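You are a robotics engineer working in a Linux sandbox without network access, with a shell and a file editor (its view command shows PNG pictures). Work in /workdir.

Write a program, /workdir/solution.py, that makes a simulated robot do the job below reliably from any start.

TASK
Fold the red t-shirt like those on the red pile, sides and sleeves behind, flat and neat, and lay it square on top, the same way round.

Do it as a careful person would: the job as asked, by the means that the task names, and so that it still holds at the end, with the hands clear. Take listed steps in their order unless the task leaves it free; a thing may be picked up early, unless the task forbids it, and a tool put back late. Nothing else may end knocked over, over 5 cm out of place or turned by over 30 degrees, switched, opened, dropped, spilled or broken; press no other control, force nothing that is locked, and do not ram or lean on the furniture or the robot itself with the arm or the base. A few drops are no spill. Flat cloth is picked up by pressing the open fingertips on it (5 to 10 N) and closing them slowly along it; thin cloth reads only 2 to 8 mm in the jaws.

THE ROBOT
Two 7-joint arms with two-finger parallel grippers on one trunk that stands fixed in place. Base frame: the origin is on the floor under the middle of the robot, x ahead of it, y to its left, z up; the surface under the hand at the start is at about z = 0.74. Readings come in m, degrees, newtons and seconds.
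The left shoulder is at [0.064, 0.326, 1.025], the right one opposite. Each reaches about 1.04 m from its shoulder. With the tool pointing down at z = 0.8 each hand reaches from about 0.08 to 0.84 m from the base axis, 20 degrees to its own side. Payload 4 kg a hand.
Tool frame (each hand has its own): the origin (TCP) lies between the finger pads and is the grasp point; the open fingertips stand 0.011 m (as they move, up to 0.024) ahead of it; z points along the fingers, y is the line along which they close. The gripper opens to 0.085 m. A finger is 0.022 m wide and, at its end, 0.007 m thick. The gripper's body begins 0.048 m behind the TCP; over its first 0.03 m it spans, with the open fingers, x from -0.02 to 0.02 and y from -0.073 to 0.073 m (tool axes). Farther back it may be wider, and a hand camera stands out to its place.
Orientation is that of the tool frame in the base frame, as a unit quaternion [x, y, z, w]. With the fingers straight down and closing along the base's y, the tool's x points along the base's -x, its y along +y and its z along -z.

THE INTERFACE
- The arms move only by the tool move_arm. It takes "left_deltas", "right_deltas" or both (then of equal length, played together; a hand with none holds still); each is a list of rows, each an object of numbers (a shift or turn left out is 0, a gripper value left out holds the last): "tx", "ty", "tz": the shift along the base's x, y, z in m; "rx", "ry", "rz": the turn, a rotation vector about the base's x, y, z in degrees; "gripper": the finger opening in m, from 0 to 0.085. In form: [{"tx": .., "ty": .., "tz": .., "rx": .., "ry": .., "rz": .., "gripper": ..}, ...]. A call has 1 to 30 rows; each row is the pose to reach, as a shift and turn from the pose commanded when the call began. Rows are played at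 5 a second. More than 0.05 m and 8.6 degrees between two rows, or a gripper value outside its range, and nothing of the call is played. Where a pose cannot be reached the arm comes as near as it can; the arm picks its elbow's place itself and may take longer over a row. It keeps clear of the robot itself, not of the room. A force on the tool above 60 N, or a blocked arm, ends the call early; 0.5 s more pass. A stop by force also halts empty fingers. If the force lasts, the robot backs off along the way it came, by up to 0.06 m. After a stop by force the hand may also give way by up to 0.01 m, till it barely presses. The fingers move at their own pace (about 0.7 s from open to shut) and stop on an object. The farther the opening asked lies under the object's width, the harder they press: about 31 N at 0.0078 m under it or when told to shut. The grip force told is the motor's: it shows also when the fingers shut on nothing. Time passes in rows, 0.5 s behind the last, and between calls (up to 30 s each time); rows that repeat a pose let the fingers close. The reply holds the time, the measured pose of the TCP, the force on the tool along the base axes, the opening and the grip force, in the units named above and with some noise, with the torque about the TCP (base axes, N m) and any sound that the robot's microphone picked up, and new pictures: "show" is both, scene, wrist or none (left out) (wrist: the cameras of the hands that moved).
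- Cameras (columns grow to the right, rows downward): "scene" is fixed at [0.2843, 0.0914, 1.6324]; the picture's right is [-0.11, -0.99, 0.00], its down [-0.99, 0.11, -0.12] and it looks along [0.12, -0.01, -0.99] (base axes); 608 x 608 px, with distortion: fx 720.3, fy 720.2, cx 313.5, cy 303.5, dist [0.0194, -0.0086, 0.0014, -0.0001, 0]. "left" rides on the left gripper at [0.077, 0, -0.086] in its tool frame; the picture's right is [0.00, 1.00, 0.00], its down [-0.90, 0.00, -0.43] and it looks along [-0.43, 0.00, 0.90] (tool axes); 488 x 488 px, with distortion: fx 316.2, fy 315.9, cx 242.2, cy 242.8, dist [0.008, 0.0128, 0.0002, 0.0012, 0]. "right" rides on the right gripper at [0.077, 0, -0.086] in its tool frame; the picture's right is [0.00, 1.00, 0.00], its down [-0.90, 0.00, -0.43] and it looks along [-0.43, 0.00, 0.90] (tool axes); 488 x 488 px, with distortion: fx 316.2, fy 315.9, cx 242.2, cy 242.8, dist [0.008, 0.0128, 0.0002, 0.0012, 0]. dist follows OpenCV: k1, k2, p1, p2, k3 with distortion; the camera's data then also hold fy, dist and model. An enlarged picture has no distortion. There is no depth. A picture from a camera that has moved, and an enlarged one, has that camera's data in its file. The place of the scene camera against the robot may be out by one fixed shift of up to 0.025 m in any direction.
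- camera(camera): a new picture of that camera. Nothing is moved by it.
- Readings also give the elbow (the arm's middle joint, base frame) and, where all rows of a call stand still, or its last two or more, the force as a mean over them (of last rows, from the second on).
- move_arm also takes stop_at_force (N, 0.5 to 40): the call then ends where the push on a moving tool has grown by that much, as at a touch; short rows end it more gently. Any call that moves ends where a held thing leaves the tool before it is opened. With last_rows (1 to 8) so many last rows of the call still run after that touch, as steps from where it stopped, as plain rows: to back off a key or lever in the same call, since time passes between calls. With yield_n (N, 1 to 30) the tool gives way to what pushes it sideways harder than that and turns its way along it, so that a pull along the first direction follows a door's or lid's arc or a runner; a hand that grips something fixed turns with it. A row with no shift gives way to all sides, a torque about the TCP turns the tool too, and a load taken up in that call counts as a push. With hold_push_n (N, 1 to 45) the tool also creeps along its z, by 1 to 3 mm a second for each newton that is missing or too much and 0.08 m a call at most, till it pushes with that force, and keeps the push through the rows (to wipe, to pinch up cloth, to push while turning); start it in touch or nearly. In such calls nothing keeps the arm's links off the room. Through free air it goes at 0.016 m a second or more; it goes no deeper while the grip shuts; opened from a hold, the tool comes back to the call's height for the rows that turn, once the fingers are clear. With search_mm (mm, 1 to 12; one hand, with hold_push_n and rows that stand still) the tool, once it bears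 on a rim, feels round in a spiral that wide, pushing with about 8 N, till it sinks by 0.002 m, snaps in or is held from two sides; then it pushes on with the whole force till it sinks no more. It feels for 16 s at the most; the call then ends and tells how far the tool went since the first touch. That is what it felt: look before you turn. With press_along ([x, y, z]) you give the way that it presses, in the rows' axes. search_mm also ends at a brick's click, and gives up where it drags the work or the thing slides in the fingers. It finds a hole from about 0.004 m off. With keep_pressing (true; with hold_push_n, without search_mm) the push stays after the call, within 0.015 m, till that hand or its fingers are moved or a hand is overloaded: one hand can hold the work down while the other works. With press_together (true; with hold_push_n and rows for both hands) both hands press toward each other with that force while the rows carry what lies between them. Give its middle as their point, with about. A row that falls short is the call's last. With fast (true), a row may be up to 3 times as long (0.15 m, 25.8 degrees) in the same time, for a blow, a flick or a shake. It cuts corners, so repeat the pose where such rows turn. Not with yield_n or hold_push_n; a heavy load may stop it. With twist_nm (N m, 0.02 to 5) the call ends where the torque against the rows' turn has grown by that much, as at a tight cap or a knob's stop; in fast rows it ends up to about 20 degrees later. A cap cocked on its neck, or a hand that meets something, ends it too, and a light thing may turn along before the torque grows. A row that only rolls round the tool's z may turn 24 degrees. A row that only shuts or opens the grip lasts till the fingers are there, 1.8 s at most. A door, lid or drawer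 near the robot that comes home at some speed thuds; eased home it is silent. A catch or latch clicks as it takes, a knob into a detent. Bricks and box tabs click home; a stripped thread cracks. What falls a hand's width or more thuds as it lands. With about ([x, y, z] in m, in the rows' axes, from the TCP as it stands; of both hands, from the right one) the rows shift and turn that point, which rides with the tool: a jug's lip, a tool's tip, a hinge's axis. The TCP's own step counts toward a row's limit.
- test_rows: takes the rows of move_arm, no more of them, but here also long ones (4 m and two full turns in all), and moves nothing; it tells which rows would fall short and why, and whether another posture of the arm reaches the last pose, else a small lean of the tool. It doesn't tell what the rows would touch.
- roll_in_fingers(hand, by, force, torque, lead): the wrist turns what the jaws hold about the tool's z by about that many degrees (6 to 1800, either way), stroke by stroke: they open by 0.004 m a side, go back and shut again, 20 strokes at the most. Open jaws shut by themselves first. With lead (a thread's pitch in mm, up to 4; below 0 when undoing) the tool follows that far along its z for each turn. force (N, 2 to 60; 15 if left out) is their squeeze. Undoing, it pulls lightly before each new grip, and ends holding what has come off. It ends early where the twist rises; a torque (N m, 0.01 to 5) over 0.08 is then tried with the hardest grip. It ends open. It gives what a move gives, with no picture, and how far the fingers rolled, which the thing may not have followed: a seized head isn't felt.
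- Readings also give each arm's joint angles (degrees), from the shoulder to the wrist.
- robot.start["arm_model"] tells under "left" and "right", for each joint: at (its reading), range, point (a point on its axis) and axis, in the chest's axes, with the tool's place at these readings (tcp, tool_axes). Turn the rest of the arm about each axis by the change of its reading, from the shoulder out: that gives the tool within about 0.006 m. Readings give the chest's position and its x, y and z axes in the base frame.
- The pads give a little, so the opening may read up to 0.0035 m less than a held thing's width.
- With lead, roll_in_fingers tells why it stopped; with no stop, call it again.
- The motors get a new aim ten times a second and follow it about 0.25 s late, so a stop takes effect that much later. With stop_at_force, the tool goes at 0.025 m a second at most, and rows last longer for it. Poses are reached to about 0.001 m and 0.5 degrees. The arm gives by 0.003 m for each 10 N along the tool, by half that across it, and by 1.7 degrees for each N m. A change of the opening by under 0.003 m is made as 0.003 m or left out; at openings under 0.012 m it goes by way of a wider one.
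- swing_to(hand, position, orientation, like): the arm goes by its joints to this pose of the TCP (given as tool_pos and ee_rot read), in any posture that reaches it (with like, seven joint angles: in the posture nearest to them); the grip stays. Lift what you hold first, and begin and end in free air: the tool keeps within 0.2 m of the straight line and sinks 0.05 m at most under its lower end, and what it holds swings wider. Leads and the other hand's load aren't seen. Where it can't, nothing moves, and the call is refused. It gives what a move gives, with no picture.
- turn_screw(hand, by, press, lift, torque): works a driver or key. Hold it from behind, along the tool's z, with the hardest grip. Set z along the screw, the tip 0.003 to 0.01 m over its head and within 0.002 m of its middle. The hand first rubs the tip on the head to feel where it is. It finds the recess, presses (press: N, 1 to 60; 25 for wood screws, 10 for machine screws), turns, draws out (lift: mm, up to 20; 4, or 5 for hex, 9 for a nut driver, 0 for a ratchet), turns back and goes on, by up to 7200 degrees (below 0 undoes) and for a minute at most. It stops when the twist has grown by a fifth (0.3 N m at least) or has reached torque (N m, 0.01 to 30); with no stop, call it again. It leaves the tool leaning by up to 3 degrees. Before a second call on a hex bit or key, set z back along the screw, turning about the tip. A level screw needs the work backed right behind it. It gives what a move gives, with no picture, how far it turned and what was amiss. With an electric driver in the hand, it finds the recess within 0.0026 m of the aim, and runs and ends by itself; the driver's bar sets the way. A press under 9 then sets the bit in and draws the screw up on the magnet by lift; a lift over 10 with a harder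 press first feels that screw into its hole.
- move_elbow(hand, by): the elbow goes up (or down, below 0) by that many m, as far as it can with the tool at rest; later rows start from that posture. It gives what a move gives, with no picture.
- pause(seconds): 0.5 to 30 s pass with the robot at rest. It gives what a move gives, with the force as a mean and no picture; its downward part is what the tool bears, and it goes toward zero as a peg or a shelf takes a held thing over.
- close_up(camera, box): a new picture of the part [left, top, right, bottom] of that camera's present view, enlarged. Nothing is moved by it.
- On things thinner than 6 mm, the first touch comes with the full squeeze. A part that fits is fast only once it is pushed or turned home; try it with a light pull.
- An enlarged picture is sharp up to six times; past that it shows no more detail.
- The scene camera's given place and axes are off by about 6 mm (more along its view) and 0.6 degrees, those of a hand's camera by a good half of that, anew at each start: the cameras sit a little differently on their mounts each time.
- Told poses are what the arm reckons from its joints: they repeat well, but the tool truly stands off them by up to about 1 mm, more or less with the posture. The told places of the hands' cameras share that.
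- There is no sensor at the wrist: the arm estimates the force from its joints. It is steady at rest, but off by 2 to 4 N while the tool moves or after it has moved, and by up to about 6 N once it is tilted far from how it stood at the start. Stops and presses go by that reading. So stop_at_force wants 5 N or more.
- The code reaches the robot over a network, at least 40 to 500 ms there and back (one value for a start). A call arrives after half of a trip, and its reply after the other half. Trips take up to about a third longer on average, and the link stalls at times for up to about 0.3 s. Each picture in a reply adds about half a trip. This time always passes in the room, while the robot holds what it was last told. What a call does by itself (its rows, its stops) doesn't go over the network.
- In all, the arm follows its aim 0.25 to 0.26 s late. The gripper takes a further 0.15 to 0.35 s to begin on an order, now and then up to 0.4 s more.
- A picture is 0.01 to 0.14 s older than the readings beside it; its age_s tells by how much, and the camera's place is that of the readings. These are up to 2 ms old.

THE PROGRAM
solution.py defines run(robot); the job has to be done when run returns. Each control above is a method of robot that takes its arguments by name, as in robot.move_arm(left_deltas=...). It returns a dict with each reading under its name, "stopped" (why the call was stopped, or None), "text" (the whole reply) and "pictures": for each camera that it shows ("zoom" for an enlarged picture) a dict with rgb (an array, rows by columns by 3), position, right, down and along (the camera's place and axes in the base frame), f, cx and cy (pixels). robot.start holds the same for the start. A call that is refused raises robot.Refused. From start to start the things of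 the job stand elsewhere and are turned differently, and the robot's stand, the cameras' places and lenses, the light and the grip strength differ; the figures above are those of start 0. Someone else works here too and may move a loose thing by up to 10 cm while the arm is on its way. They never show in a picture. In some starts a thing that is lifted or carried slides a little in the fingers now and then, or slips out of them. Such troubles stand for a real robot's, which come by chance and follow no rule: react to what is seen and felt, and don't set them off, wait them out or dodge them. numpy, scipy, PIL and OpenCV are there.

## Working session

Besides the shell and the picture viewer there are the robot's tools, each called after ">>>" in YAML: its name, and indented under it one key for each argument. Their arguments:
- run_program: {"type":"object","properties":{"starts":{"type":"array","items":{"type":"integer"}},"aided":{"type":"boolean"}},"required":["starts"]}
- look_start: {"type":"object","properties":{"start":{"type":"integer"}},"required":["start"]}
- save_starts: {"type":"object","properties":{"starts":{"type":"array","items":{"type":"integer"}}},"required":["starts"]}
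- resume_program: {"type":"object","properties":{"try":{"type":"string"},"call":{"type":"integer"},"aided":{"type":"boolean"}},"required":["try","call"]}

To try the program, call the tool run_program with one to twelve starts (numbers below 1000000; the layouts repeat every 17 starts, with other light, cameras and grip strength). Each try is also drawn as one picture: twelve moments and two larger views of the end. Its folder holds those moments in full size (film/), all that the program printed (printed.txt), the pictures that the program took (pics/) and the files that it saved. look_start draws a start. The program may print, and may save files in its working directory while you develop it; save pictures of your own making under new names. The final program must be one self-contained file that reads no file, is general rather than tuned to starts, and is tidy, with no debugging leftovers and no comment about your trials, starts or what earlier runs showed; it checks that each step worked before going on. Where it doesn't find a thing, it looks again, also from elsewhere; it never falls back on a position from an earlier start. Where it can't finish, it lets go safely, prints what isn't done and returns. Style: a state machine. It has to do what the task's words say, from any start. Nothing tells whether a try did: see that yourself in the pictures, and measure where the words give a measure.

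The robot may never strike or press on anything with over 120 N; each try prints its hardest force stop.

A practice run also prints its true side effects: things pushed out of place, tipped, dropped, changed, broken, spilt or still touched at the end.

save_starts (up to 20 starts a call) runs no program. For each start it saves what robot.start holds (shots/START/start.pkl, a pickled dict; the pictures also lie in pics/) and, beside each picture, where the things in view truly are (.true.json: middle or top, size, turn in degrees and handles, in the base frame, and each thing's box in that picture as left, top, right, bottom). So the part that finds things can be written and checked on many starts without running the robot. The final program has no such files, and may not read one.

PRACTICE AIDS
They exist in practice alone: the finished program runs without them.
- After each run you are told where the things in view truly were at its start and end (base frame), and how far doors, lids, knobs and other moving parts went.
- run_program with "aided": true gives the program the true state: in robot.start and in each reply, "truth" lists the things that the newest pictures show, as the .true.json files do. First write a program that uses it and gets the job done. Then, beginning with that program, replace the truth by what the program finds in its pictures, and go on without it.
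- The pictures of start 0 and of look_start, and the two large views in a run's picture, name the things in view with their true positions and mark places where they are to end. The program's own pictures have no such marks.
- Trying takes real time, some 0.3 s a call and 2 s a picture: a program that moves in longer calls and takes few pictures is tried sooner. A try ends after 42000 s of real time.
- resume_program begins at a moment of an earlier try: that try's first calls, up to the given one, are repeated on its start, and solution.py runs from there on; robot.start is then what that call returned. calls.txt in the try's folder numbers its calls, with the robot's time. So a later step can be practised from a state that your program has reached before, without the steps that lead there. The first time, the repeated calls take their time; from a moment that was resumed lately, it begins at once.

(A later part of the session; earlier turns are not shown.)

```bash
cd /workdir; cat src/c_see.py
```

```text
# ---------------------------------------------------------------- seeing

def redness(rgb):
    rgb = cv2.GaussianBlur(rgb.astype(np.float32), (0, 0), 0.7)
    return (rgb[..., 0] - rgb[..., 1]) / (rgb[..., 0] + rgb[..., 1] + 12)


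def project(picture, points):
    """Pixels of points in the base frame; far outside for those behind the camera."""
    offset = np.asarray(points) - np.asarray(picture["position"])
    depth = offset @ np.asarray(picture["along"])
    x = offset @ np.asarray(picture["right"]) / np.maximum(depth, 1e-3)
    y = offset @ np.asarray(picture["down"]) / np.maximum(depth, 1e-3)
    k = picture.get("dist")
    if k is not None:
        r2 = np.minimum(x * x + y * y, 2.0)
        scale = 1 + k[0] * r2 + k[1] * r2 * r2
        x, y = (x * scale + 2 * k[2] * x * y + k[3] * (r2 + 2 * x * x),
                y * scale + 2 * k[3] * x * y + k[2] * (r2 + 2 * y * y))
    pixels = np.stack([picture["f"] * x + picture["cx"],
                       picture.get("fy", picture["f"]) * y + picture["cy"]], -1)
    return np.where((depth > 0.02)[..., None], np.clip(pixels, -1e4, 1e4), -1e4)


def past_fingers(picture):
    """A weight for each pixel of a hand camera: none where the gripper is in the way."""
    rows, cols = picture["rgb"].shape[:2]
    x = np.abs(np.arange(cols) - picture["cx"])[None, :] / picture["f"]
    y = (np.arange(rows) - picture["cy"])[:, None] / picture["f"]
    gap = 0.29 - 4.0 * (OPEN - picture.get("opening", OPEN))
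    free = (y < 0.115) | ((x < gap) & (y < 0.52)) | (x > 0.52 + 1.1 * (y - 0.115))
    free[[0, -1], :] = False
    free[:, [0, -1]] = False
    return np.minimum(cv2.distanceTransform(free.astype(np.uint8), cv2.DIST_L2, 3) / 30, 1)


def disc(radius):
    size = 2 * max(int(round(radius)), 1) + 1
    return cv2.getStructuringElement(cv2.MORPH_ELLIPSE, (size, size))


class TopView:
    """Pictures of the hand cameras, laid together on a level plane at height z."""

    def __init__(self, pictures, z, low=(0.0, -1.3), high=(1.3, 1.3), cell=0.003):
        self.low, self.cell = np.array(low, float), cell
        self.xy = np.stack(np.meshgrid(*(np.arange(a, b, cell) for a, b in zip(low, high)),
                                       indexing="ij"), -1)
        points = np.dstack([self.xy, np.full(self.xy.shape[:2], z)])
        self.layers = []
        for picture in pictures:
            pixels = project(picture, points).astype(np.float32)
            planes = np.dstack([redness(picture["rgb"]), picture["rgb"].mean(2),
                                past_fingers(picture)]).astype(np.float32)
            red, grey, weight = cv2.split(cv2.remap(planes, pixels, None, cv2.INTER_LINEAR))
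            ray = points - np.asarray(picture["position"])
            weight = weight * (ray[..., 2] ** 2 / norm(ray) ** 3) ** 2
            self.layers.append((red, grey, weight))
        total = sum(weight for _, _, weight in self.layers)
        self.seen = total > 0
        self.red = sum(red * weight for red, _, weight in self.layers) / (total + 1e-12)
        self.grey = sum(grey * weight for _, grey, weight in self.layers) / (total + 1e-12)

    def sample(self, plane, points, order=1):
        index = (np.asarray(points, float) - self.low) / self.cell
        return ndimage.map_coordinates(np.asarray(plane, np.float32), np.moveaxis(index, -1, 0).reshape(2, -1),
                                       order=order).reshape(index.shape[:-1])

    def grow(self, mask, by):
        change = cv2.dilate if by > 0 else cv2.erode
        return change(mask.astype(np.uint8), disc(abs(by) / self.cell)) > 0

    def blobs(self, table=None, without=None, least=0.004):
        """The red things in view, largest first."""
        level = 0.28
        if table is not None:
            margin = table.margin(self.xy)
            level = np.where(margin > 0.012, 0.19, np.where(margin > -0.08, 0.29, 9))
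        red = self.red > level
        if without is not None:
            red &= ~without
        speck = 0.004 if table is None else self.cell
        red = self.grow(self.grow(red, -speck), speck)
        labels, count = ndimage.label(red)
        sizes = ndimage.sum(red, labels, range(1, count + 1)) * self.cell ** 2
        return [Blob(self, labels == k + 1) for k in np.argsort(-sizes) if sizes[k] > least]


class Blob:
    """One red thing in a top view, with the pale print on it."""

    def __init__(self, view, red):
        self.view = view
        self.mask = ndimage.binary_fill_holes(view.grow(view.grow(red, 0.006), -0.006) | red)
        self.points = view.xy[self.mask]
        self.area = len(self.points) * view.cell ** 2
        self.centre = self.points.mean(0)
        contours, _ = cv2.findContours(self.mask.astype(np.uint8), cv2.RETR_EXTERNAL, cv2.CHAIN_APPROX_NONE)
        self.outline = view.low + max(contours, key=len)[:, 0, ::-1] * view.cell
        inside = self.mask.astype(np.uint8)
        signed = cv2.distanceTransform(inside, cv2.DIST_L2, 5) - cv2.distanceTransform(1 - inside, cv2.DIST_L2, 5)
        self.signed = (signed - 0.5 * np.sign(signed)) * view.cell
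        self.whole = bool(view.seen[view.grow(self.mask, 0.01)].all())
        pale = (view.grow(self.mask, -0.008) & (view.red < 0.6 * np.median(view.red[red]))
                & (view.grey > 1.3 * np.median(view.grey[red])))
        self.print_points = view.xy[pale]
        self.print_area = len(self.print_points) * view.cell ** 2

    def mark(self, near):
        """The middle of the print that lies nearest, and the heading of its lines; None if there is none."""
        points = self.print_points
        for radius in (0.12, 0.09, 0.085):
            points = self.print_points[norm(self.print_points - near) < radius]
            if len(points) * self.view.cell ** 2 < 0.002:
                return None
            near = points.mean(0)
        return near, heading(np.linalg.eigh(np.cov(points.T))[1][:, 1])

    def tip(self, way):
        """The corner that reaches farthest along `way`, the way from it into the cloth, and
        whether the view ends there."""
        tip = self.outline[np.argmax(self.outline @ way)]
        inward = unit(self.points[norm(self.points - tip) < 0.04].mean(0) - tip)
        cut = self.view.sample(self.view.seen, tip + 0.008 * np.array([way, -inward])).min() < 0.5
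        return tip, inward, bool(cut)

    def sharpest(self, penalty):
        """The corner that stands out most, but for a `penalty` on the places of the outline."""
        size = 2 * int(0.03 / self.view.cell) + 1
        kernel = disc(size // 2).astype(np.float32)
        fill = self.view.sample(cv2.filter2D(self.mask.astype(np.float32), -1, kernel / kernel.sum()), self.outline)
        return self.outline[np.argmin(fill - 1.5 * norm(self.outline - self.centre) + penalty)]

    def grip_for(self, tip, opening):
        """Where to pinch this corner, and the way into the cloth, so that the fingers get no other cloth."""
        place = self.points[norm(self.points - tip) < 0.019].mean(0)
        inward = heading(self.points[norm(self.points - tip) < 0.03].mean(0) - tip)

        def foreign(angle):
            way = toward(angle)
            fingers = [place + 0.012 * way + side * (opening / 2 + 0.007) * left_of(way) for side in (1, -1)]
            return self.depth(fingers).max() + 1e-4 * abs(angle - inward)
        return place, toward(min(inward + np.arange(-30, 31, 5), key=foreign))

    def depth(self, points):
        """The distance of the points from the outline, positive inside."""
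        index = np.clip((np.asarray(points) - self.view.low) / self.view.cell, 0, np.array(self.mask.shape) - 1.001)
        return self.view.sample(self.signed, self.view.low + index * self.view.cell)

    def edge(self, start, way):
        """Where a ray from inside leaves the cloth."""
        points = start + np.arange(0, 0.8, 0.001)[:, None] * way
        inside = self.depth(points) > 0
        if not inside.any():
            raise Setback("the cloth is not where it was laid")
        first = inside.argmax()
        return points[first + np.append(inside[first:], False).argmin() - 1]


class Frame:
    """Axes on the table: `along` runs to the right and `back` away from the robot."""

    def __init__(self, corner, back):
        self.corner, self.back, self.along = corner, back, -left_of(back)

    def point(self, along, back):
        return self.corner + np.multiply.outer(along, self.along) + np.multiply.outer(back, self.back)

    def local(self, xy):
        offset = np.asarray(xy)[..., :2] - self.corner
        return offset @ self.along, offset @ self.back


class Table(Frame):
    """The table top, from its near left corner; its length is as much as was seen."""

    def __init__(self, corner, back, depth, length):
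        super().__init__(corner, back)
        self.depth, self.length = depth, length

    def margin(self, xy):
        along, back = self.local(xy)
        return np.minimum(along, np.minimum(back, self.depth - back))


def find_table(view, shirt, pile):
    """The table under the shirt and the pile, and whether its left end was seen."""
    inside, near_cloth = shirt.centre, view.grow(shirt.mask | pile.mask, 0.05)
    edge = []
    for red, grey, weight in view.layers:
        seen = view.grow(weight > 0, -0.01) & ~view.grow(near_cloth & (red > 0.3), 0.03)
        top = view.grow(view.grow((red < 0.11) & (grey > 95), -0.012), 0.012)
        edge.append(view.xy[seen & top & ~view.grow(top, -view.cell)])
    edge = np.concatenate(edge)
    best = (0, None, None)
    for angle in np.arange(-65, 65, 0.25):
        back = toward(angle)
        counts, bins = np.histogram(edge @ back, np.arange(0.1, max(inside @ back - 0.05, 0.15), 0.004))
        counts = np.convolve(counts, [1, 2, 1], "same")
        if counts.max() > best[0]:
            best = (counts.max(), back, bins[counts.argmax()] + 0.002)
    if best[0] * view.cell < 0.5:
        return None, False
    _, back, near = best
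    along = -left_of(back)

    def first_edge(start, way, across):
        """How far from `start` the first straight step in brightness lies, and whether there is one."""
        steps = np.arange(0, 1.4, view.cell)
        points = start + steps[:, None, None] * way + across[None, :, None] * left_of(way)
        strength = np.zeros(len(steps) - 4)
        seen_to = 0.0
        for red, grey, weight in view.layers:
            valid = view.sample(view.grow(weight > 0, -0.01) & ~view.grow(near_cloth & (red > 0.3), 0.02), points) > 0.9
            value = np.log(view.sample(grey, points) + 10)
            change = np.where(valid[4:] & valid[:-4], value[4:] - value[:-4], np.nan)
            enough = np.isfinite(change).sum(1) > 0.4 * len(across)
            if enough.any():
                low, high = np.nanpercentile(change[enough], [25, 75], axis=1)
                strength[enough] = np.maximum(strength[enough], np.maximum(low, -high))
                seen_to = max(seen_to, steps[2:-2][enough].max())
        found = np.flatnonzero(strength > 0.05)
        if not len(found):
            return seen_to, False
        return steps[2 + found[0] + strength[found[0]:found[0] + 5].argmax()], True

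    foot = inside + (near - inside @ back) * back
    across = np.arange(-0.22, 0.22, 0.01)
    depth = 0.5 + first_edge(foot + 0.5 * back - 0.15 * along, back, across)[0]
    to_left, left_seen = first_edge(foot + 0.33 * back, -along, across)
    to_right = first_edge(foot + 0.33 * back, along, across)[0]
    return Table(foot - to_left * along, back, depth, to_left + to_right), left_seen


class Packet:
    """A folded shirt seen from above: its middle, the way to its collar and its size."""

    def __init__(self, centre, up, width, length):
        self.centre, self.up, self.width, self.length = np.array(centre), np.array(up), width, length
        self.side = left_of(self.up)

    def point(self, up, side):
        return self.centre + up * self.up + side * self.side

    def local(self, xy):
        offset = np.asarray(xy)[..., :2] - self.centre
        return offset @ self.up, offset @ self.side

    def corners(self):
        return np.array([self.point(u * self.length / 2, s * self.width / 2)
                         for u, s in ((1, 1), (1, -1), (-1, -1), (-1, 1))])

    def distance(self, xy):
        """From its edge, negative inside."""
        up, side = self.local(xy)
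        up, side = np.abs(up) - self.length / 2, np.abs(side) - self.width / 2
        return np.hypot(np.maximum(up, 0), np.maximum(side, 0)) + np.minimum(np.maximum(up, side), 0)

    def moved(self, by, turn=0.0):
        return Packet(self.centre + by, toward(heading(self.up) + turn), self.width, self.length)

    def offset(self, goal):
        return norm(self.corners() - goal.corners()).max()


def fit_packet(blob, up=None):
    """The rectangle along the blob's sides and fold that ends at the collar's points. Unless
    `up` says roughly where the collar is, it is at the end whose edge is the more jagged."""
    centre, size, angle = cv2.minAreaRect(blob.outline.astype(np.float32))
    if (size[0] < size[1]) if up is None else abs(toward(angle) @ up) < 0.7:
        size, angle = size[::-1], angle + 90
    packet = Packet(centre, toward(angle), size[1], size[0])
    along, across = packet.local(blob.outline)
    roughness = []
    for end in (1, -1):
        rim = (end * along > packet.length / 2 - 0.045) & (np.abs(across) < 0.4 * packet.width)
        curve = np.polyfit(across[rim], along[rim], 2) if rim.sum() > 10 else [0]
        roughness.append(np.std(along[rim] - np.polyval(curve, across[rim])) if rim.any() else 0)
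    if roughness[1] > roughness[0] if up is None else packet.up @ up < 0:
        angle, along = angle + 180, -along
    body = blob.outline[along < packet.length / 2 - 0.06]

    def build(p):
        top = np.array(centre) + size[0] * toward(angle) / 2
        way = toward(p[0])
        return Packet(top + p[1] * left_of(way) - p[3] / 2 * way, way, p[2], p[3])

    packet = build(optimize.least_squares(lambda p: build(p).distance(body), [angle, 0, size[1], size[0]],
                                          loss="soft_l1", f_scale=0.003, x_scale=[100, 1, 1, 1]).x)
    along, across = packet.local(blob.outline)
    points = [along[(np.abs(sign * across - 0.07) < 0.05)].max(initial=0) for sign in (1, -1)]
    extra = np.mean(points) - packet.length / 2
    packet = Packet(packet.point(extra / 2, 0), packet.up, packet.width, packet.length + extra)
    packet.misfit = float(np.mean(np.abs(packet.distance(body))))
    return packet


def along_line(*corners):
    return np.concatenate([np.linspace(a, b, max(round(norm(np.subtract(b, a)) / 0.014), 1), endpoint=False)
                           for a, b in zip(corners, corners[1:])])


class Pattern:
    """One half of the flat shirt, laid somewhere on the table. Its places are given from the
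    middle of the hem, out to the side and up to the collar."""

    HEM, ARMPIT, CUFF, SLEEVE = (0.252, 0.0), (0.25, 0.423), (0.293, 0.408), (0.368, 0.527)
    SHOULDER, NECK, PRINT = (0.206, 0.628), (0.075, 0.688), 0.475
    COLLAR = along_line((-0.097, 0.672), (-0.075, 0.688), (-0.04, 0.674), (0.0, 0.67), (0.04, 0.674), NECK, (0.097, 0.672))
    TOP = np.concatenate([COLLAR, COLLAR, along_line((0.097, 0.672), SHOULDER, (0.28, 0.582))])
    ARM = along_line((0.28, 0.582), SLEEVE, CUFF, ARMPIT, (0.25, 0.3))
    FOOT = along_line((-0.06, 0.0), HEM, (0.25, 0.38))
    BODY = np.array([(out, up) for out in (0.02, 0.1, 0.18) for up in np.arange(0.3, 0.62, 0.06)])

    def __init__(self, origin, angle, mirror):
        self.origin, self.angle, self.mirror = np.array(origin), angle, mirror
        self.up = toward(angle)
        self.out = mirror * left_of(self.up)

    def point(self, place):
        return self.origin + np.asarray(place) @ np.array([self.out, self.up])

    def misfit(self, blob, rim, shifts=np.zeros(2)):
        """The mean distance of this part of the pattern's edge from the outline."""
        return np.minimum(np.abs(blob.depth(self.point(rim) + shifts[..., None, :])), 0.02).mean(-1)

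    def uncovered(self, blob, places, shifts=np.zeros(2)):
        return np.clip(-blob.depth(self.point(places) + shifts[..., None, :]), 0, 0.02).mean(-1)

    def refined(self, blob, rim):
        pivot = rim.mean(0)

        def build(p):
            turned = Pattern((0, 0), self.angle + np.degrees(p[2] / 0.2), self.mirror)
            return Pattern(self.point(pivot) + p[:2] - turned.point(pivot), turned.angle, self.mirror)

        def residual(p):
            return np.append(blob.depth(build(p).point(rim)), 0.1 * p)

        return build(optimize.least_squares(residual, np.zeros(3), loss="cauchy", f_scale=0.005, max_nfev=25,
                                            jac=lambda p: optimize.approx_fprime(p, residual, 0.001)).x)


class Side:
    """One side of the shirt as it lies: `top` is the pattern fitted to its collar and shoulder,
    `corner` that of its hem."""

    def __init__(self, blob, top):
        self.top = top
        expected = top.point(Pattern.HEM)
        near = blob.outline[norm(blob.outline - expected) < 0.2]
        self.corner, self.open_hem = None, False
        self.doubt = (top.misfit(blob, Pattern.TOP) + 0.3 * top.misfit(blob, Pattern.ARM)
                      + top.uncovered(blob, Pattern.BODY))
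        if not len(near):
            self.doubt += 0.02
            return
        self.corner = near[np.argmax(near @ (0.5 * top.out - top.up))]
        self.doubt += 0.03 * norm(self.corner - expected)
        offsets = np.array([(out, up) for out in np.arange(-0.04, 0.07, 0.01) for up in np.arange(-0.06, 0.04, 0.01)])
        guesses = []
        for angle in top.angle + np.arange(-40, 41, 4):
            foot = Pattern((0, 0), angle, top.mirror)
            shifts = self.corner - foot.point(Pattern.HEM - offsets)
            misfit = foot.misfit(blob, Pattern.FOOT, shifts) + foot.uncovered(blob, [(0.2, 0.05), (0.1, 0.05)], shifts)
            guesses.append((misfit.min(), Pattern(shifts[misfit.argmin()], angle, top.mirror)))
        foot = min(guesses, key=lambda guess: guess[0])[1].refined(blob, Pattern.FOOT)
        self.open_hem = foot.misfit(blob, Pattern.FOOT) < 0.0032


def find_sides(blob):
    """The places where a side of the pattern fits the blob's outline, the surest first."""
    anchors = blob.outline[::max(int(0.006 / blob.view.cell), 1)]
    guesses = []
    for mirror in (1, -1):
        for angle in range(0, 360, 4):
            top = Pattern((0, 0), angle, mirror)
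            shifts = anchors - top.point(Pattern.NECK)
            misfit = (top.misfit(blob, Pattern.TOP, shifts) + 0.3 * top.misfit(blob, Pattern.ARM[::2], shifts)
                      + top.uncovered(blob, Pattern.BODY[::2], shifts))
            guesses.append((misfit.min(), Pattern(shifts[misfit.argmin()], angle, mirror)))
    tops = []
    for _, top in sorted(guesses, key=lambda guess: guess[0]):
        if len(tops) < 5 and all(t.mirror != top.mirror or norm(t.point(t.NECK) - top.point(t.NECK)) > 0.04 for t in tops):
            tops.append(top)
    return sorted((Side(blob, top.refined(blob, Pattern.TOP)) for top in tops), key=lambda side: side.doubt)
```

```bash
cd /workdir; cat src/d_cell.py src/f_run.py; cat dev/wrap.py
```

```text
# ---------------------------------------------------------------- skills

class Lay(NamedTuple):
    """How cloth is laid down from both hands."""
    span: float         # between the two pinches
    hang: float         # their height while it hangs
    reach: float        # how far from its shoulder a hand may let go
    drop: float         # the height at which they let go
    collar: str         # the hand beside which the collar stands out


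class Bench:
    """The work place as far as it is known, and what the hands can do there."""

    def __init__(self, robot):
        self.arms = Arms(robot)
        self.level = 0.74
        self.table = None
        self.pile = None
        self.spot = None
        self.twist = {}
        self.misses = 0

    def above(self, xy, height):
        return at(xy, self.level + height)

    def room(self, xy):
        """The distance from the table's edges and from the pile."""
        return np.minimum(self.table.margin(xy), self.pile.distance(xy))

    def places(self, step=0.015):
        along, back = np.meshgrid(np.arange(0.0, 1.4, step), np.arange(0.0, self.table.depth, step))
        return self.table.point(along.ravel(), back.ravel())

    def beyond(self, hand, xy, radius, inner=0.28):
        """How far the places lie outside the region in which that hand works with ease."""
        arm = self.arms[hand]
        r, offset = arm.radius(xy), xy - arm.shoulder[:2]
        across = offset[..., 1] * (-1 if hand == "left" else 1)
        limits = [r - radius, inner - r, np.minimum(inner - 0.01 - xy[..., 0], 0.6 - np.abs(xy[..., 1])),
                  0.24 * across - 0.97 * offset[..., 0], self.table.local(xy)[1] - self.table.depth + 0.1]
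        return np.maximum(limits, 0).sum(0)

    def aside(self, hand):
        """A pose out of the other hand's way."""
        arm = self.arms[hand]
        pos = self.above(arm.shoulder[:2] + ([0.42, 0.08] if hand == "left" else [0.3, -0.32]), 0.45)
        return Pose(pos, arm.yaw_for(pos), OPEN, lean=10)

    def go(self, ways, step=0.09, **options):
        """A move that has to arrive, with everything still in the hands that were to keep it."""
        holding = [hand for hand in HANDS if self.arms.holds(hand)]
        stop = self.arms.move(ways, step, **options)
        for hand in holding:
            if self.arms.pose[hand].grip == 0 and not self.arms.holds(hand):
                raise Setback(f"the cloth slipped out of the {hand} hand")
        if stop and "stop_at_force" not in options:
            raise Stuck(stop)
        return stop

    @staticmethod
    def through(*stations):
        """The ways of the hands through stations, each of which has a pose for every hand."""
        return {hand: [station[hand] for station in stations] for hand in stations[0]}

    def look(self, targets, height=0.52, **others):
        """Pictures of places on the table, one for each hand named."""
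        poses = {hand: self.arms[hand].overlook(xy, self.level + height, self.level) for hand, xy in targets.items()}
        self.go({**poses, **others}, step=0.12, show="wrist")
        return self.arms.pictures(targets)

    def cloth(self, pictures, near, reach=0.5, height=0.003, cell=0.003):
        """The shirt, or its part around `near`, as these pictures show it."""
        view = TopView(pictures, self.level + height, near - reach, near + reach, cell)
        blobs = view.blobs(self.table, self.pile.distance(view.xy) < 0.02, least=0.0006)
        if not blobs:
            raise Setback("no cloth in view")
        return min(blobs, key=lambda blob: norm(blob.points - near).min() - 2 * blob.area)

    def pinch_pose(self, hand, xy, inward, opening, yaw=None, avoid=None):
        """The pose at which both fingertips touch the table around xy. They close across `inward` as
        nearly as the arm's reach and the points to `avoid` allow, the hand turned about as `yaw`."""
        arm = self.arms[hand]
        near = arm.yaw_for(xy) if yaw is None else yaw
        wish = near + wrap(heading(inward) - near, 180)
        turns, leans = (grid.ravel() for grid in np.meshgrid(np.arange(-90, 91, 3.0), np.arange(-50, 51, 1.0)))
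        middle = arm.yaw_for(xy)
        yaws = np.clip(wish + turns, middle - 160, middle + 160)
        tilts = leans[:, None] * toward(yaws).T
        pos = self.above(xy, finger_reach(opening))
        strain = arm.strain(pos, tilts)
        cost = np.abs(yaws - wish) + 1.2 * np.abs(leans) + 1e5 * strain
        if avoid is not None:
            wrists = pos - arm.hand * pointing(tilts)
            cost += 2000 * np.maximum(0.75 * CLEAR - norm(wrists[:, None] - avoid).min(1), 0)
        best = np.argmin(cost)
        if strain[best] > 0.005:
            raise Setback("the cloth lies out of reach")
        lean = np.radians(abs(leans[best]))
        back = finger_reach(opening) * np.sin(lean) - min(0.057 * lean, 0.008)
        pos = self.above(xy - back * unit(tilts[best]), finger_reach(opening) * np.cos(lean) + 0.011 * np.sin(lean))
        return Pose(pos, yaws[best], opening, tilt=tilts[best])

    def closing(self, hand, rows):
        """Poses that shut the fingers with their tips at one height."""
        start = self.arms.pose[hand]
        grips = [*np.linspace(start.grip, 0, rows + 1)[1:], 0, 0]
        return [start.raised(finger_reach(grip) - finger_reach(start.grip) - 0.002 + 0.0006 * (k % 2)).but(grip=grip)
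                for k, grip in enumerate(grips)]

    def pinch(self, places, thick=0.002, least=None, firm=7):
        """Presses the open fingertips on the cloth and shuts them slowly along it. `places` holds for
        each hand the point, the way in which the cloth is to leave the fingers, their opening and,
        if it matters, the hand's yaw. `least` holds the readings that the cloth in the jaws must have,
        and `firm` is the grip force that will do. After each miss the fingers go a little farther in."""
        arms = self.arms
        poses = {}
        for hand in sorted(places, key=lambda hand: -arms[hand].radius(places[hand][0])):
            beside = poses if len(places) == 2 else arms.pose
            avoid = arms[other(hand)].skeleton(beside[other(hand)]) if other(hand) in beside else None
            xy, inward, *rest = places[hand]
            poses[hand] = self.pinch_pose(hand, xy + 0.003 * self.misses * unit(inward), inward, *rest, avoid=avoid)
            self.twist[hand] = poses[hand].yaw - heading(inward)
        self.go({hand: [pose.raised(thick + 0.05), pose.raised(thick + 0.012)] for hand, pose in poses.items()},
                step=[0.09, 0.04])
        for hand, pose in poses.items():
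            if not self.go({hand: pose.raised(-0.014)}, 0.005, stop_at_force=6):
                raise Setback("the fingers did not meet the table")
        rows = int(np.ceil(max(pose.grip for pose in poses.values()) / 0.01))
        self.go({hand: self.closing(hand, rows) for hand in places}, step=0.04, rest=2)
        for rise in (0, 0.003):
            self.tighten([hand for hand in places if arms.reading[hand + "_grip_force"] < firm], rise)
        if not all(arms.holds(hand) and arms.width(hand) > (least or {}).get(hand, 0.0014) for hand in places):
            self.release(places)
            raise Missed("the fingers pinched too little")

    def tighten(self, hands, rise):
        """Fingers that have stopped on a soft bunch of cloth take hold anew."""
        for grips in ({hand: max(self.arms.width(hand) - 0.0034, 0.001) for hand in hands}, dict.fromkeys(hands, 0)):
            if grips:
                self.arms.move({hand: [self.arms.pose[hand].raised(rise / 2 + 0.0003 * (k % 2)).but(grip=grip) for k in range(3)]
                                for hand, grip in grips.items()})

    def pinch_tip(self, hand, tip, way):
        """Looks closely at a corner of the cloth that points along `way`, and pinches it."""
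        for _ in range(3):
            pose = self.pinch_pose(hand, tip, way, OPEN)
            self.go({hand: pose.but(pos=pose.pos - 0.13 * self.arms[hand].orientation(pose).apply([0, 0, 1]))},
                    show="wrist")
            blob = self.cloth(self.arms.pictures([hand]), tip, reach=0.14, height=0.006, cell=0.0015)
            tip, inward, cut = blob.tip(way)
            if not cut:
                return self.pinch({hand: (tip + 0.022 * inward, inward, 0.04)}, thick=0.004)
        raise Setback("the corner is not where it was seen")

    def release(self, hands, opening=0.035, rise=0.1):
        """Opens the fingers where they are and draws them back off the cloth."""
        ways = {}
        for hand in hands:
            pose = self.arms.pose[hand]
            away = unit([0, 0, 1] - self.arms.rot(hand).apply([0, 0, 1])) * (pose.pos[2] < self.level + 0.3)
            ways[hand] = [pose.but(pos=pose.pos + way * away, grip=opening)
                          for way in (0.001, 0.002, 0.003, 0.005, 0.025, rise)]
        self.go(ways, step=[0.04] * 5 + [0.08])

    def put_down(self):
        """Lowers what the hands hold, and lets go."""
        holding = [hand for hand in HANDS if self.arms.holds(hand)]
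        if holding:
            self.arms.move({hand: self.arms.pose[hand].raised(min(self.level + 0.14 - self.arms.pos(hand)[2], 0))
                            for hand in holding})
        self.release(HANDS)

    def let_down(self, hand, xy):
        """Lifts what this hand holds, and lets it down on the table at this place."""
        pose = self.arms.pose[hand]
        self.go({hand: [pose.raised(max(self.level + 0.4 - pose.pos[2], 0)),
                        *(self.holding(hand, xy, height, pose.yaw) for height in (0.7, 0.1))]}, step=0.06)
        self.release([hand])

    def pat(self, places, along):
        """Presses the right hand's open fingertips on these places of the pile."""
        away = []
        for xy in places:
            pose = self.pinch_pose("right", xy, left_of(along), OPEN)
            self.go({"right": away + [pose.raised(0.12), pose.raised(0.08)]}, step=0.06)
            self.go({"right": pose.raised(0.042)}, 0.005, stop_at_force=6)
            away = [pose.raised(0.12)]
        self.go({"right": away})

    def lift(self, hands, height=0.04):
        return {hand: self.arms.pose[hand].raised(height) for hand in hands}

    def holding(self, hand, xy, height, yaw, lean=0.0, cant=0.0):
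        """The pose in which the fingertips hold cloth at this place; `cant` tilts them toward the other arm."""
        arm = self.arms[hand]
        tilt = cant * toward(arm.azimuth(xy) + (-90 if hand == "left" else 90))
        pose = Pose(self.above(xy, height + 0.018), arm.yaw_for(xy, yaw), lean=lean, tilt=tilt)
        return pose.but(pos=self.above(xy, height) - arm.fingertips(pose))

    def yaw_along(self, hand, pull):
        """The yaw at which the cloth in this hand leaves it along `pull`."""
        now = self.arms.pose[hand].yaw
        return now + wrap(heading(pull) + self.twist[hand] - now)

    def carrying(self, hand, xy, height, pull):
        return self.holding(hand, xy, height, self.yaw_along(hand, pull))

    def apart(self, places):
        """Poses for both hands, each with its place, height and yaw. As far as the arms need to keep
        clear of each other, the near hand leans and the far one holds its wrist aside."""
        near, far = sorted(HANDS, key=lambda hand: self.arms[hand].radius(places[hand][0]))
        choices = []
        for lean, cant in ((0, 0), (8, 0), (16, 0), (24, 0), (24, 6), (32, 6), (32, 12), (32, 18), (40, 18), (40, 24)):
            poses = {far: self.holding(far, *places[far], cant=cant), near: self.holding(near, *places[near], lean)}
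            gap = self.arms.gap(poses)
            if gap > CLEAR:
                return poses
            choices.append((gap - 5 * self.arms[far].shortfall(poses[far]), poses))
        return max(choices, key=lambda choice: choice[0])[1]

    def turning_yaw(self, hand, start, stations, across, turn):
        """The yaw for a pinch that closes across `across`, from which the hand can turn with the cloth
        and go to the stations with its camera clear of what is below."""
        arm = self.arms[hand]
        tilt = arm.easy_tilt(Pose(self.above(stations[-1], 0.05)))

        def cost(yaw):
            return (abs(arm.yaw_for(start, yaw) - yaw) + max(tilt @ toward(yaw + turn) - 10, 0)
                    + sum(abs(arm.yaw_for(xy, yaw + turn) - yaw - turn) for xy in stations)
                    + 0.01 * abs(yaw + turn / 2 - arm.yaw_for(start)))
        return min(heading(across) + 180 * np.arange(-1, 4), key=cost)

    def crossing(self, left, right):
        """How far two hands at these places get under each other's arms."""
        depth = 0
        for hand, own, far, sign in (("right", right, left, 1), ("left", left, right, -1)):
            shoulder = self.arms[other(hand)].shoulder[:2]
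            arm, offset = far - shoulder, own - shoulder
            aside = sign * (arm[..., 1] * offset[..., 0] - arm[..., 0] * offset[..., 1]) / norm(arm)
            depth = depth + np.maximum(0.12 - aside, 0) * (norm(offset) < norm(arm) + 0.1)
        return depth

    def pushing(self, xy, lean):
        """The pose that holds the right hand's open fingertips just over the table at xy, side by side
        along the pile. The fingers point to the pile's left by `lean`, or as the arm's reach needs."""
        pile = self.pile
        leans, cants = (grid.ravel() for grid in np.meshgrid(np.arange(-50, 41.0), np.arange(-20, 21.0)))
        tilts = cants[:, None] * pile.up + leans[:, None] * pile.side
        reach = finger_reach(OPEN)
        strain = self.arms["right"].strain(self.above(xy, reach + 0.008), tilts)
        best = np.argmin(np.abs(leans - lean) + 3 * np.abs(cants) + 1e5 * strain)
        tilt = np.radians(tilts[best])
        height = 0.004 + reach * np.cos(norm(tilt)) + 0.011 * abs(tilt @ pile.side) + 0.05 * abs(tilt @ pile.up)
        return Pose(self.above(xy - reach * tilt, height), heading(pile.side), OPEN, tilt=tilts[best])

    def push_pile(self, shift, lean):
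        """Slides the pile sideways by its lowest edge, with the fingers leant under its top by `lean`."""
        pile = self.pile
        way = unit(shift)
        touch = pile.centre - way * (pile.width / 2 + 0.016) / max(abs(way @ pile.side), 0.7)
        poses = [self.pushing(touch + run * way, lean * np.sign(way @ pile.side)) for run in np.linspace(-0.04, norm(shift), 6)]
        end = poses[-1].but(pos=poses[-1].pos - at(0.03 * way, 0))
        self.go({"right": [poses[0].raised(0.16), *poses, end, end.raised(0.14)], "left": self.aside("left")},
                step=[0.1, 0.045] + [0.025] * 6 + [0.07])
        self.pile = pile.moved(shift)

    def between(self, left, right):
        """Poses of both hands that hold cloth between them, each at its place and height."""
        along = right[0] - left[0]
        return self.apart({"left": (*left, self.yaw_along("left", along)), "right": (*right, self.yaw_along("right", -along))})

    def abreast(self, middle, along, span, height):
        """The same at one height; `along` runs from the left hand to the right one."""
        return self.between((middle - span / 2 * along, height), (middle + span / 2 * along, height))

    def held(self):
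        """The way from the left hand's pinch to the right one's."""
        return self.arms.grasp("right") - self.arms.grasp("left")

    def span(self):
        return norm(self.held())

    def tension(self):
        """How hard the cloth between the hands pulls them together."""
        way = unit(self.arms.pos("right") - self.arms.pos("left"))
        return float((self.arms.force("left") - self.arms.force("right")) @ way / 2)

    def plan_lane(self, lay, way, later):
        """Where to lay cloth that hangs from both hands, moving away from the robot (`way` 1) or
        toward it (-1). `later` tells how hard the next grips would be in such lanes. Gives a frame
        at the middle of the held edge and how far the hands can travel."""
        ends = dict(zip(HANDS, (-lay.span / 2, lay.span / 2)))
        flare = {lay.collar: 0.085, other(lay.collar): 0.03}
        origins = self.places()
        plans = []
        for angle in range(-60, 61, 5):
            lanes = Frame(origins, toward(heading(self.table.back) + angle))
            cost = 0.0004 * abs(angle) + 1.5 * np.maximum(0.03 - self.room(lanes.point(0, -way * lay.hang)), 0)
            for hand, end in ends.items():
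                for into, radius, inner, weight in ((0, lay.reach, 0.28, 2), (0.29, 0.72, 0.28, 1),
                                                    (lay.hang - 0.08, 0.9, 0.22, 2), (lay.hang, 0.9, 0.22, 0.5),
                                                    (lay.hang / 2, 0, 0.28, 0.02)):
                    cost += weight * self.beyond(hand, lanes.point(end, -way * into), radius, inner)
                for extra, into in ((0.02, 0), (flare[hand], 0.2), (flare[hand], 0.29), (flare[hand] / 2, 0.4)):
                    cost += 3 * np.maximum(0.025 - self.room(lanes.point(end + np.sign(end) * extra, -way * into)), 0)
            cost += later(lanes) + 3 * np.maximum(lay.span / 2 + 0.1 - (self.pile.centre - origins) @ lanes.along, 0)
            plans.append((cost.min(), Frame(origins[cost.argmin()], lanes.back)))
        lane = min(plans, key=lambda plan: plan[0])[1]
        travels = np.arange(lay.hang, 0.3, -0.01)
        excess = sum(self.beyond(hand, lane.point(end + 0 * travels, -way * travels), 0.92, 0.22)
                     for hand, end in ends.items())
        return lane, travels[np.argmin(excess)]

    def hang_and_lay(self, lay, way, later):
        """Lifts the cloth by the two pinches, spreads it and lays it down so that it trails
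        behind the hands."""
        lane, travel = self.plan_lane(lay, way, later)
        self.spot = lane.point(0, -way * 0.22)

        def poses(into, height, span):
            return self.abreast(lane.point(0, -way * into), lane.along, span, height - 0.018)
        safe = min(lay.span, max(self.span() + 0.01, lay.span - 0.12))
        self.go(self.through(self.lift(HANDS), poses(travel, lay.hang, safe)), step=[0.04, 0.075],
                rest=3 * (safe == lay.span))
        for _ in range(2):
            if (self.span() > lay.span - 0.003 or not self.go(poses(travel, lay.hang, lay.span), 0.01, stop_at_force=6)
                    or self.tension() > 3.5):
                break
        span = self.span() - np.clip((self.tension() - 4) / 400, 0, 0.03)
        self.go(self.through(poses(travel - 0.03, lay.hang - 0.03, span), poses(min(travel - 0.04, 0.4), 0.41, span),
                             poses(0.04, lay.drop + 0.025, span), poses(0, lay.drop, span - 0.02)), step=0.055)
        self.release(HANDS)


def run(robot):
    job = Job(robot)
    try:
        job.run()
    except GiveUp as reason:
        print(f"Not done: {reason}.")
        job.wind_up()
    else:
        print("The shirt lies folded on the pile.")


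# ================= development wrapper
import pickle, time, traceback, os
class Tap:
    def __init__(s,robot,n=0):
        s.r=robot; s.start=robot.start; s.Refused=robot.Refused; s.n=n; s.t0=time.time(); s.f=open('log.txt','a'); s.truth=[]; s.last=robot.start; s.job=None
    def log(s,*a): print(*a,file=s.f,flush=True)
    def __getattr__(s,name):
        f=getattr(s.r,name)
        def call(**kw):
            extra=False
            if name=='move_arm' and kw.get('show','none')=='none' and min(s.last['left_width'],s.last['right_width'])<0.02 and FILM: kw['show']='both'
            try: rep=f(**kw)
            except s.Refused as e: s.log('REFUSED',name,e); raise
            s.n+=1
            if 'left_width' in rep: s.last=rep
            r=s.last; rows=len(kw.get('left_deltas') or kw.get('right_deltas') or [])
            hs=[h for h in HANDS if h+'_deltas' in kw or kw.get('hand')==h]
            s.log(f"{s.n} {rep.get('time_s',0):.1f}s/{time.time()-s.t0:.0f} {name[:4]}{rows}{'F' if 'stop_at_force' in kw else ''}",*[f"{h[0]}{np.round(r[h+'_tool_pos'],4).tolist()} w{r[h+'_width']*1000:.1f} F{r[h+'_contact_force']} g{r[h+'_grip_force']:.0f} J{np.round(r[h+'_joint angles']).astype(int).tolist()}".replace(', ',',') for h in hs],(rep.get('stopped') or '')[:70],*[l[:150] for l in rep.get('text','').split('\n') if 'reach' in l or 'short' in l or 'sound' in l])
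            if 'truth' in rep and rep.get('pictures'):
                t=rep['truth']; t=t['things'] if isinstance(t,dict) else t
                s.truth.append((s.n,t))
                for x in t:
                    if x['name']=='red t-shirt': s.log('      T',f"neck{x['neck']} own{x['own_corners']} top{x['top_z']} open{x['lies_open']}".replace(', ',','))
            return rep
        return call
def snapshot(job,state,n):
    d={k:v for k,v in vars(job).items() if k!='arms'}
    a={k:v for k,v in vars(job.arms).items() if k!='robot'}
    def enc(v):
        if isinstance(v,(Pose,Arm,Frame,Packet,Pattern)): return ('@',type(v).__name__,{k:enc(x) for k,x in vars(v).items()})
        if isinstance(v,dict): return {k:enc(x) for k,x in v.items() if k not in('pictures','truth')}
        if isinstance(v,(Blob,TopView)) or callable(v): return None
        return v
    pickle.dump((enc(d),enc(a),state,n),open(f'state_{n:03d}_{state}.pkl','wb'))
def restore(job,path,tap):
    def dec(v):
        if isinstance(v,tuple) and len(v)==3 and isinstance(v[0],str) and v[0]=='@':
            o=object.__new__(globals()[v[1]]); vars(o).update({k:dec(x) for k,x in v[2].items()}); return o
        if isinstance(v,dict): return {k:dec(x) for k,x in v.items()}
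        return v
    d,a,state,n=pickle.load(open(path,'rb'))
    vars(job).update(dec(d)); vars(job.arms).update(dec(a)); tap.n=n
    return state
def dump_view(view,name,marks=(),blob=None):
    im=np.clip(np.dstack([view.grey*(1-view.red*.9),view.grey*(1-view.red*.9),view.grey*(1+2.2*view.red)])*1.15,0,255).astype(np.uint8)
    if blob is not None:
        ij=np.round((blob.outline-view.low)/view.cell).astype(int); im[ij[::3,0],ij[::3,1]]=(255,255,0)
    for m in marks:
        i,j=np.round((np.asarray(m)-view.low)/view.cell).astype(int); cv2.circle(im,(int(j),int(i)),2,(0,255,0),-1)
    cv2.imwrite(name,im[::-1,::-1])
def run(robot):
    tap=Tap(robot)
    if RESUME:
        tap.start=pickle.load(open('/workdir/shots/0/start.pkl','rb'))
    job=Job(tap); state='survey'
    if RESUME: state=restore(job,RESUME,tap); state=RESUME_STATE or state
    k=int(os.getcwd().split('start')[-1].split('_')[0]) if 'start' in os.getcwd() else 0
    configure(job,k)
    cloth=job.cloth
    def cloth2(pictures,near,*a,**kw):
        pickle.dump((pictures,near,a,kw),open(f'look_{tap.n:03d}.pkl','wb'))
        b=cloth(pictures,near,*a,**kw); return b
    job.cloth=cloth2
    pinch=job.pinch
    def pinch2(places,*a,**kw):
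        tap.log('   pinch',{h:(np.round(p[0],3).tolist(),round(heading(p[1]))) for h,p in places.items()},kw); return pinch(places,*a,**kw)
    tension=job.tension
    def tension2():
        t=tension(); tap.log('   tension',round(t,1),'span',round(norm(job.arms.pos('left')-job.arms.pos('right')),3)); return t
    job.tension=tension2
    job.note=lambda *a: tap.log('  ',*a)
    job.keep=lambda pics,c: pickle.dump((pics,c,(),{'height':0.05}),open(f'look_{tap.n:03d}.pkl','wb'))
    lane=job.plan_lane
    def lane2(*a):
        l,t=lane(*a); tap.log('   lane',a[0].span,a[1],l.corner.round(3),round(heading(l.back)),'travel',round(t,2)); return l,t
    job.plan_lane=lane2
    job.pinch=pinch2
    step=job.step
    def step2(state):
        name=state.__name__
        if name in SPECIAL: SPECIAL[name](job,tap); return None
        if tap.last.get('time_s',0)>TMAX and name in('take_corner','take_opposite','lay_diagonal','lay_by_side'): print('too late',name); return None
        tap.log('==',name); snapshot(job,name,tap.n); n=job.setbacks
        nxt=step(state)
        if job.setbacks>n: tap.log('SETBACK')
        if name=='survey' and job.pile: tap.log('table',job.table.corner.round(3),round(heading(job.table.back),1),round(job.table.depth,3),'pile',job.pile.centre.round(3),round(heading(job.pile.up)-90,1),round(job.pile.width,3),round(job.pile.length,3),'print',round(job.print_area,4),'len',round(job.table.length,2))
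        return nxt
    job.step=step2
    if RESUME:
        job.survey=getattr(job,state)
    try:
        try: job.run()
        except GiveUp as reason:
            print(f"Not done: {reason}."); tap.log('GIVEUP',reason); job.wind_up()
        else: tap.log('END',job.fault)
    except Exception as e:
        tap.log(traceback.format_exc()); print('error',repr(e)[:100])
    pickle.dump(tap.truth,open('truth.pkl','wb'))
RESUME=None; RESUME_STATE=None; TMAX=300; FILM=True; SPECIAL={}
```

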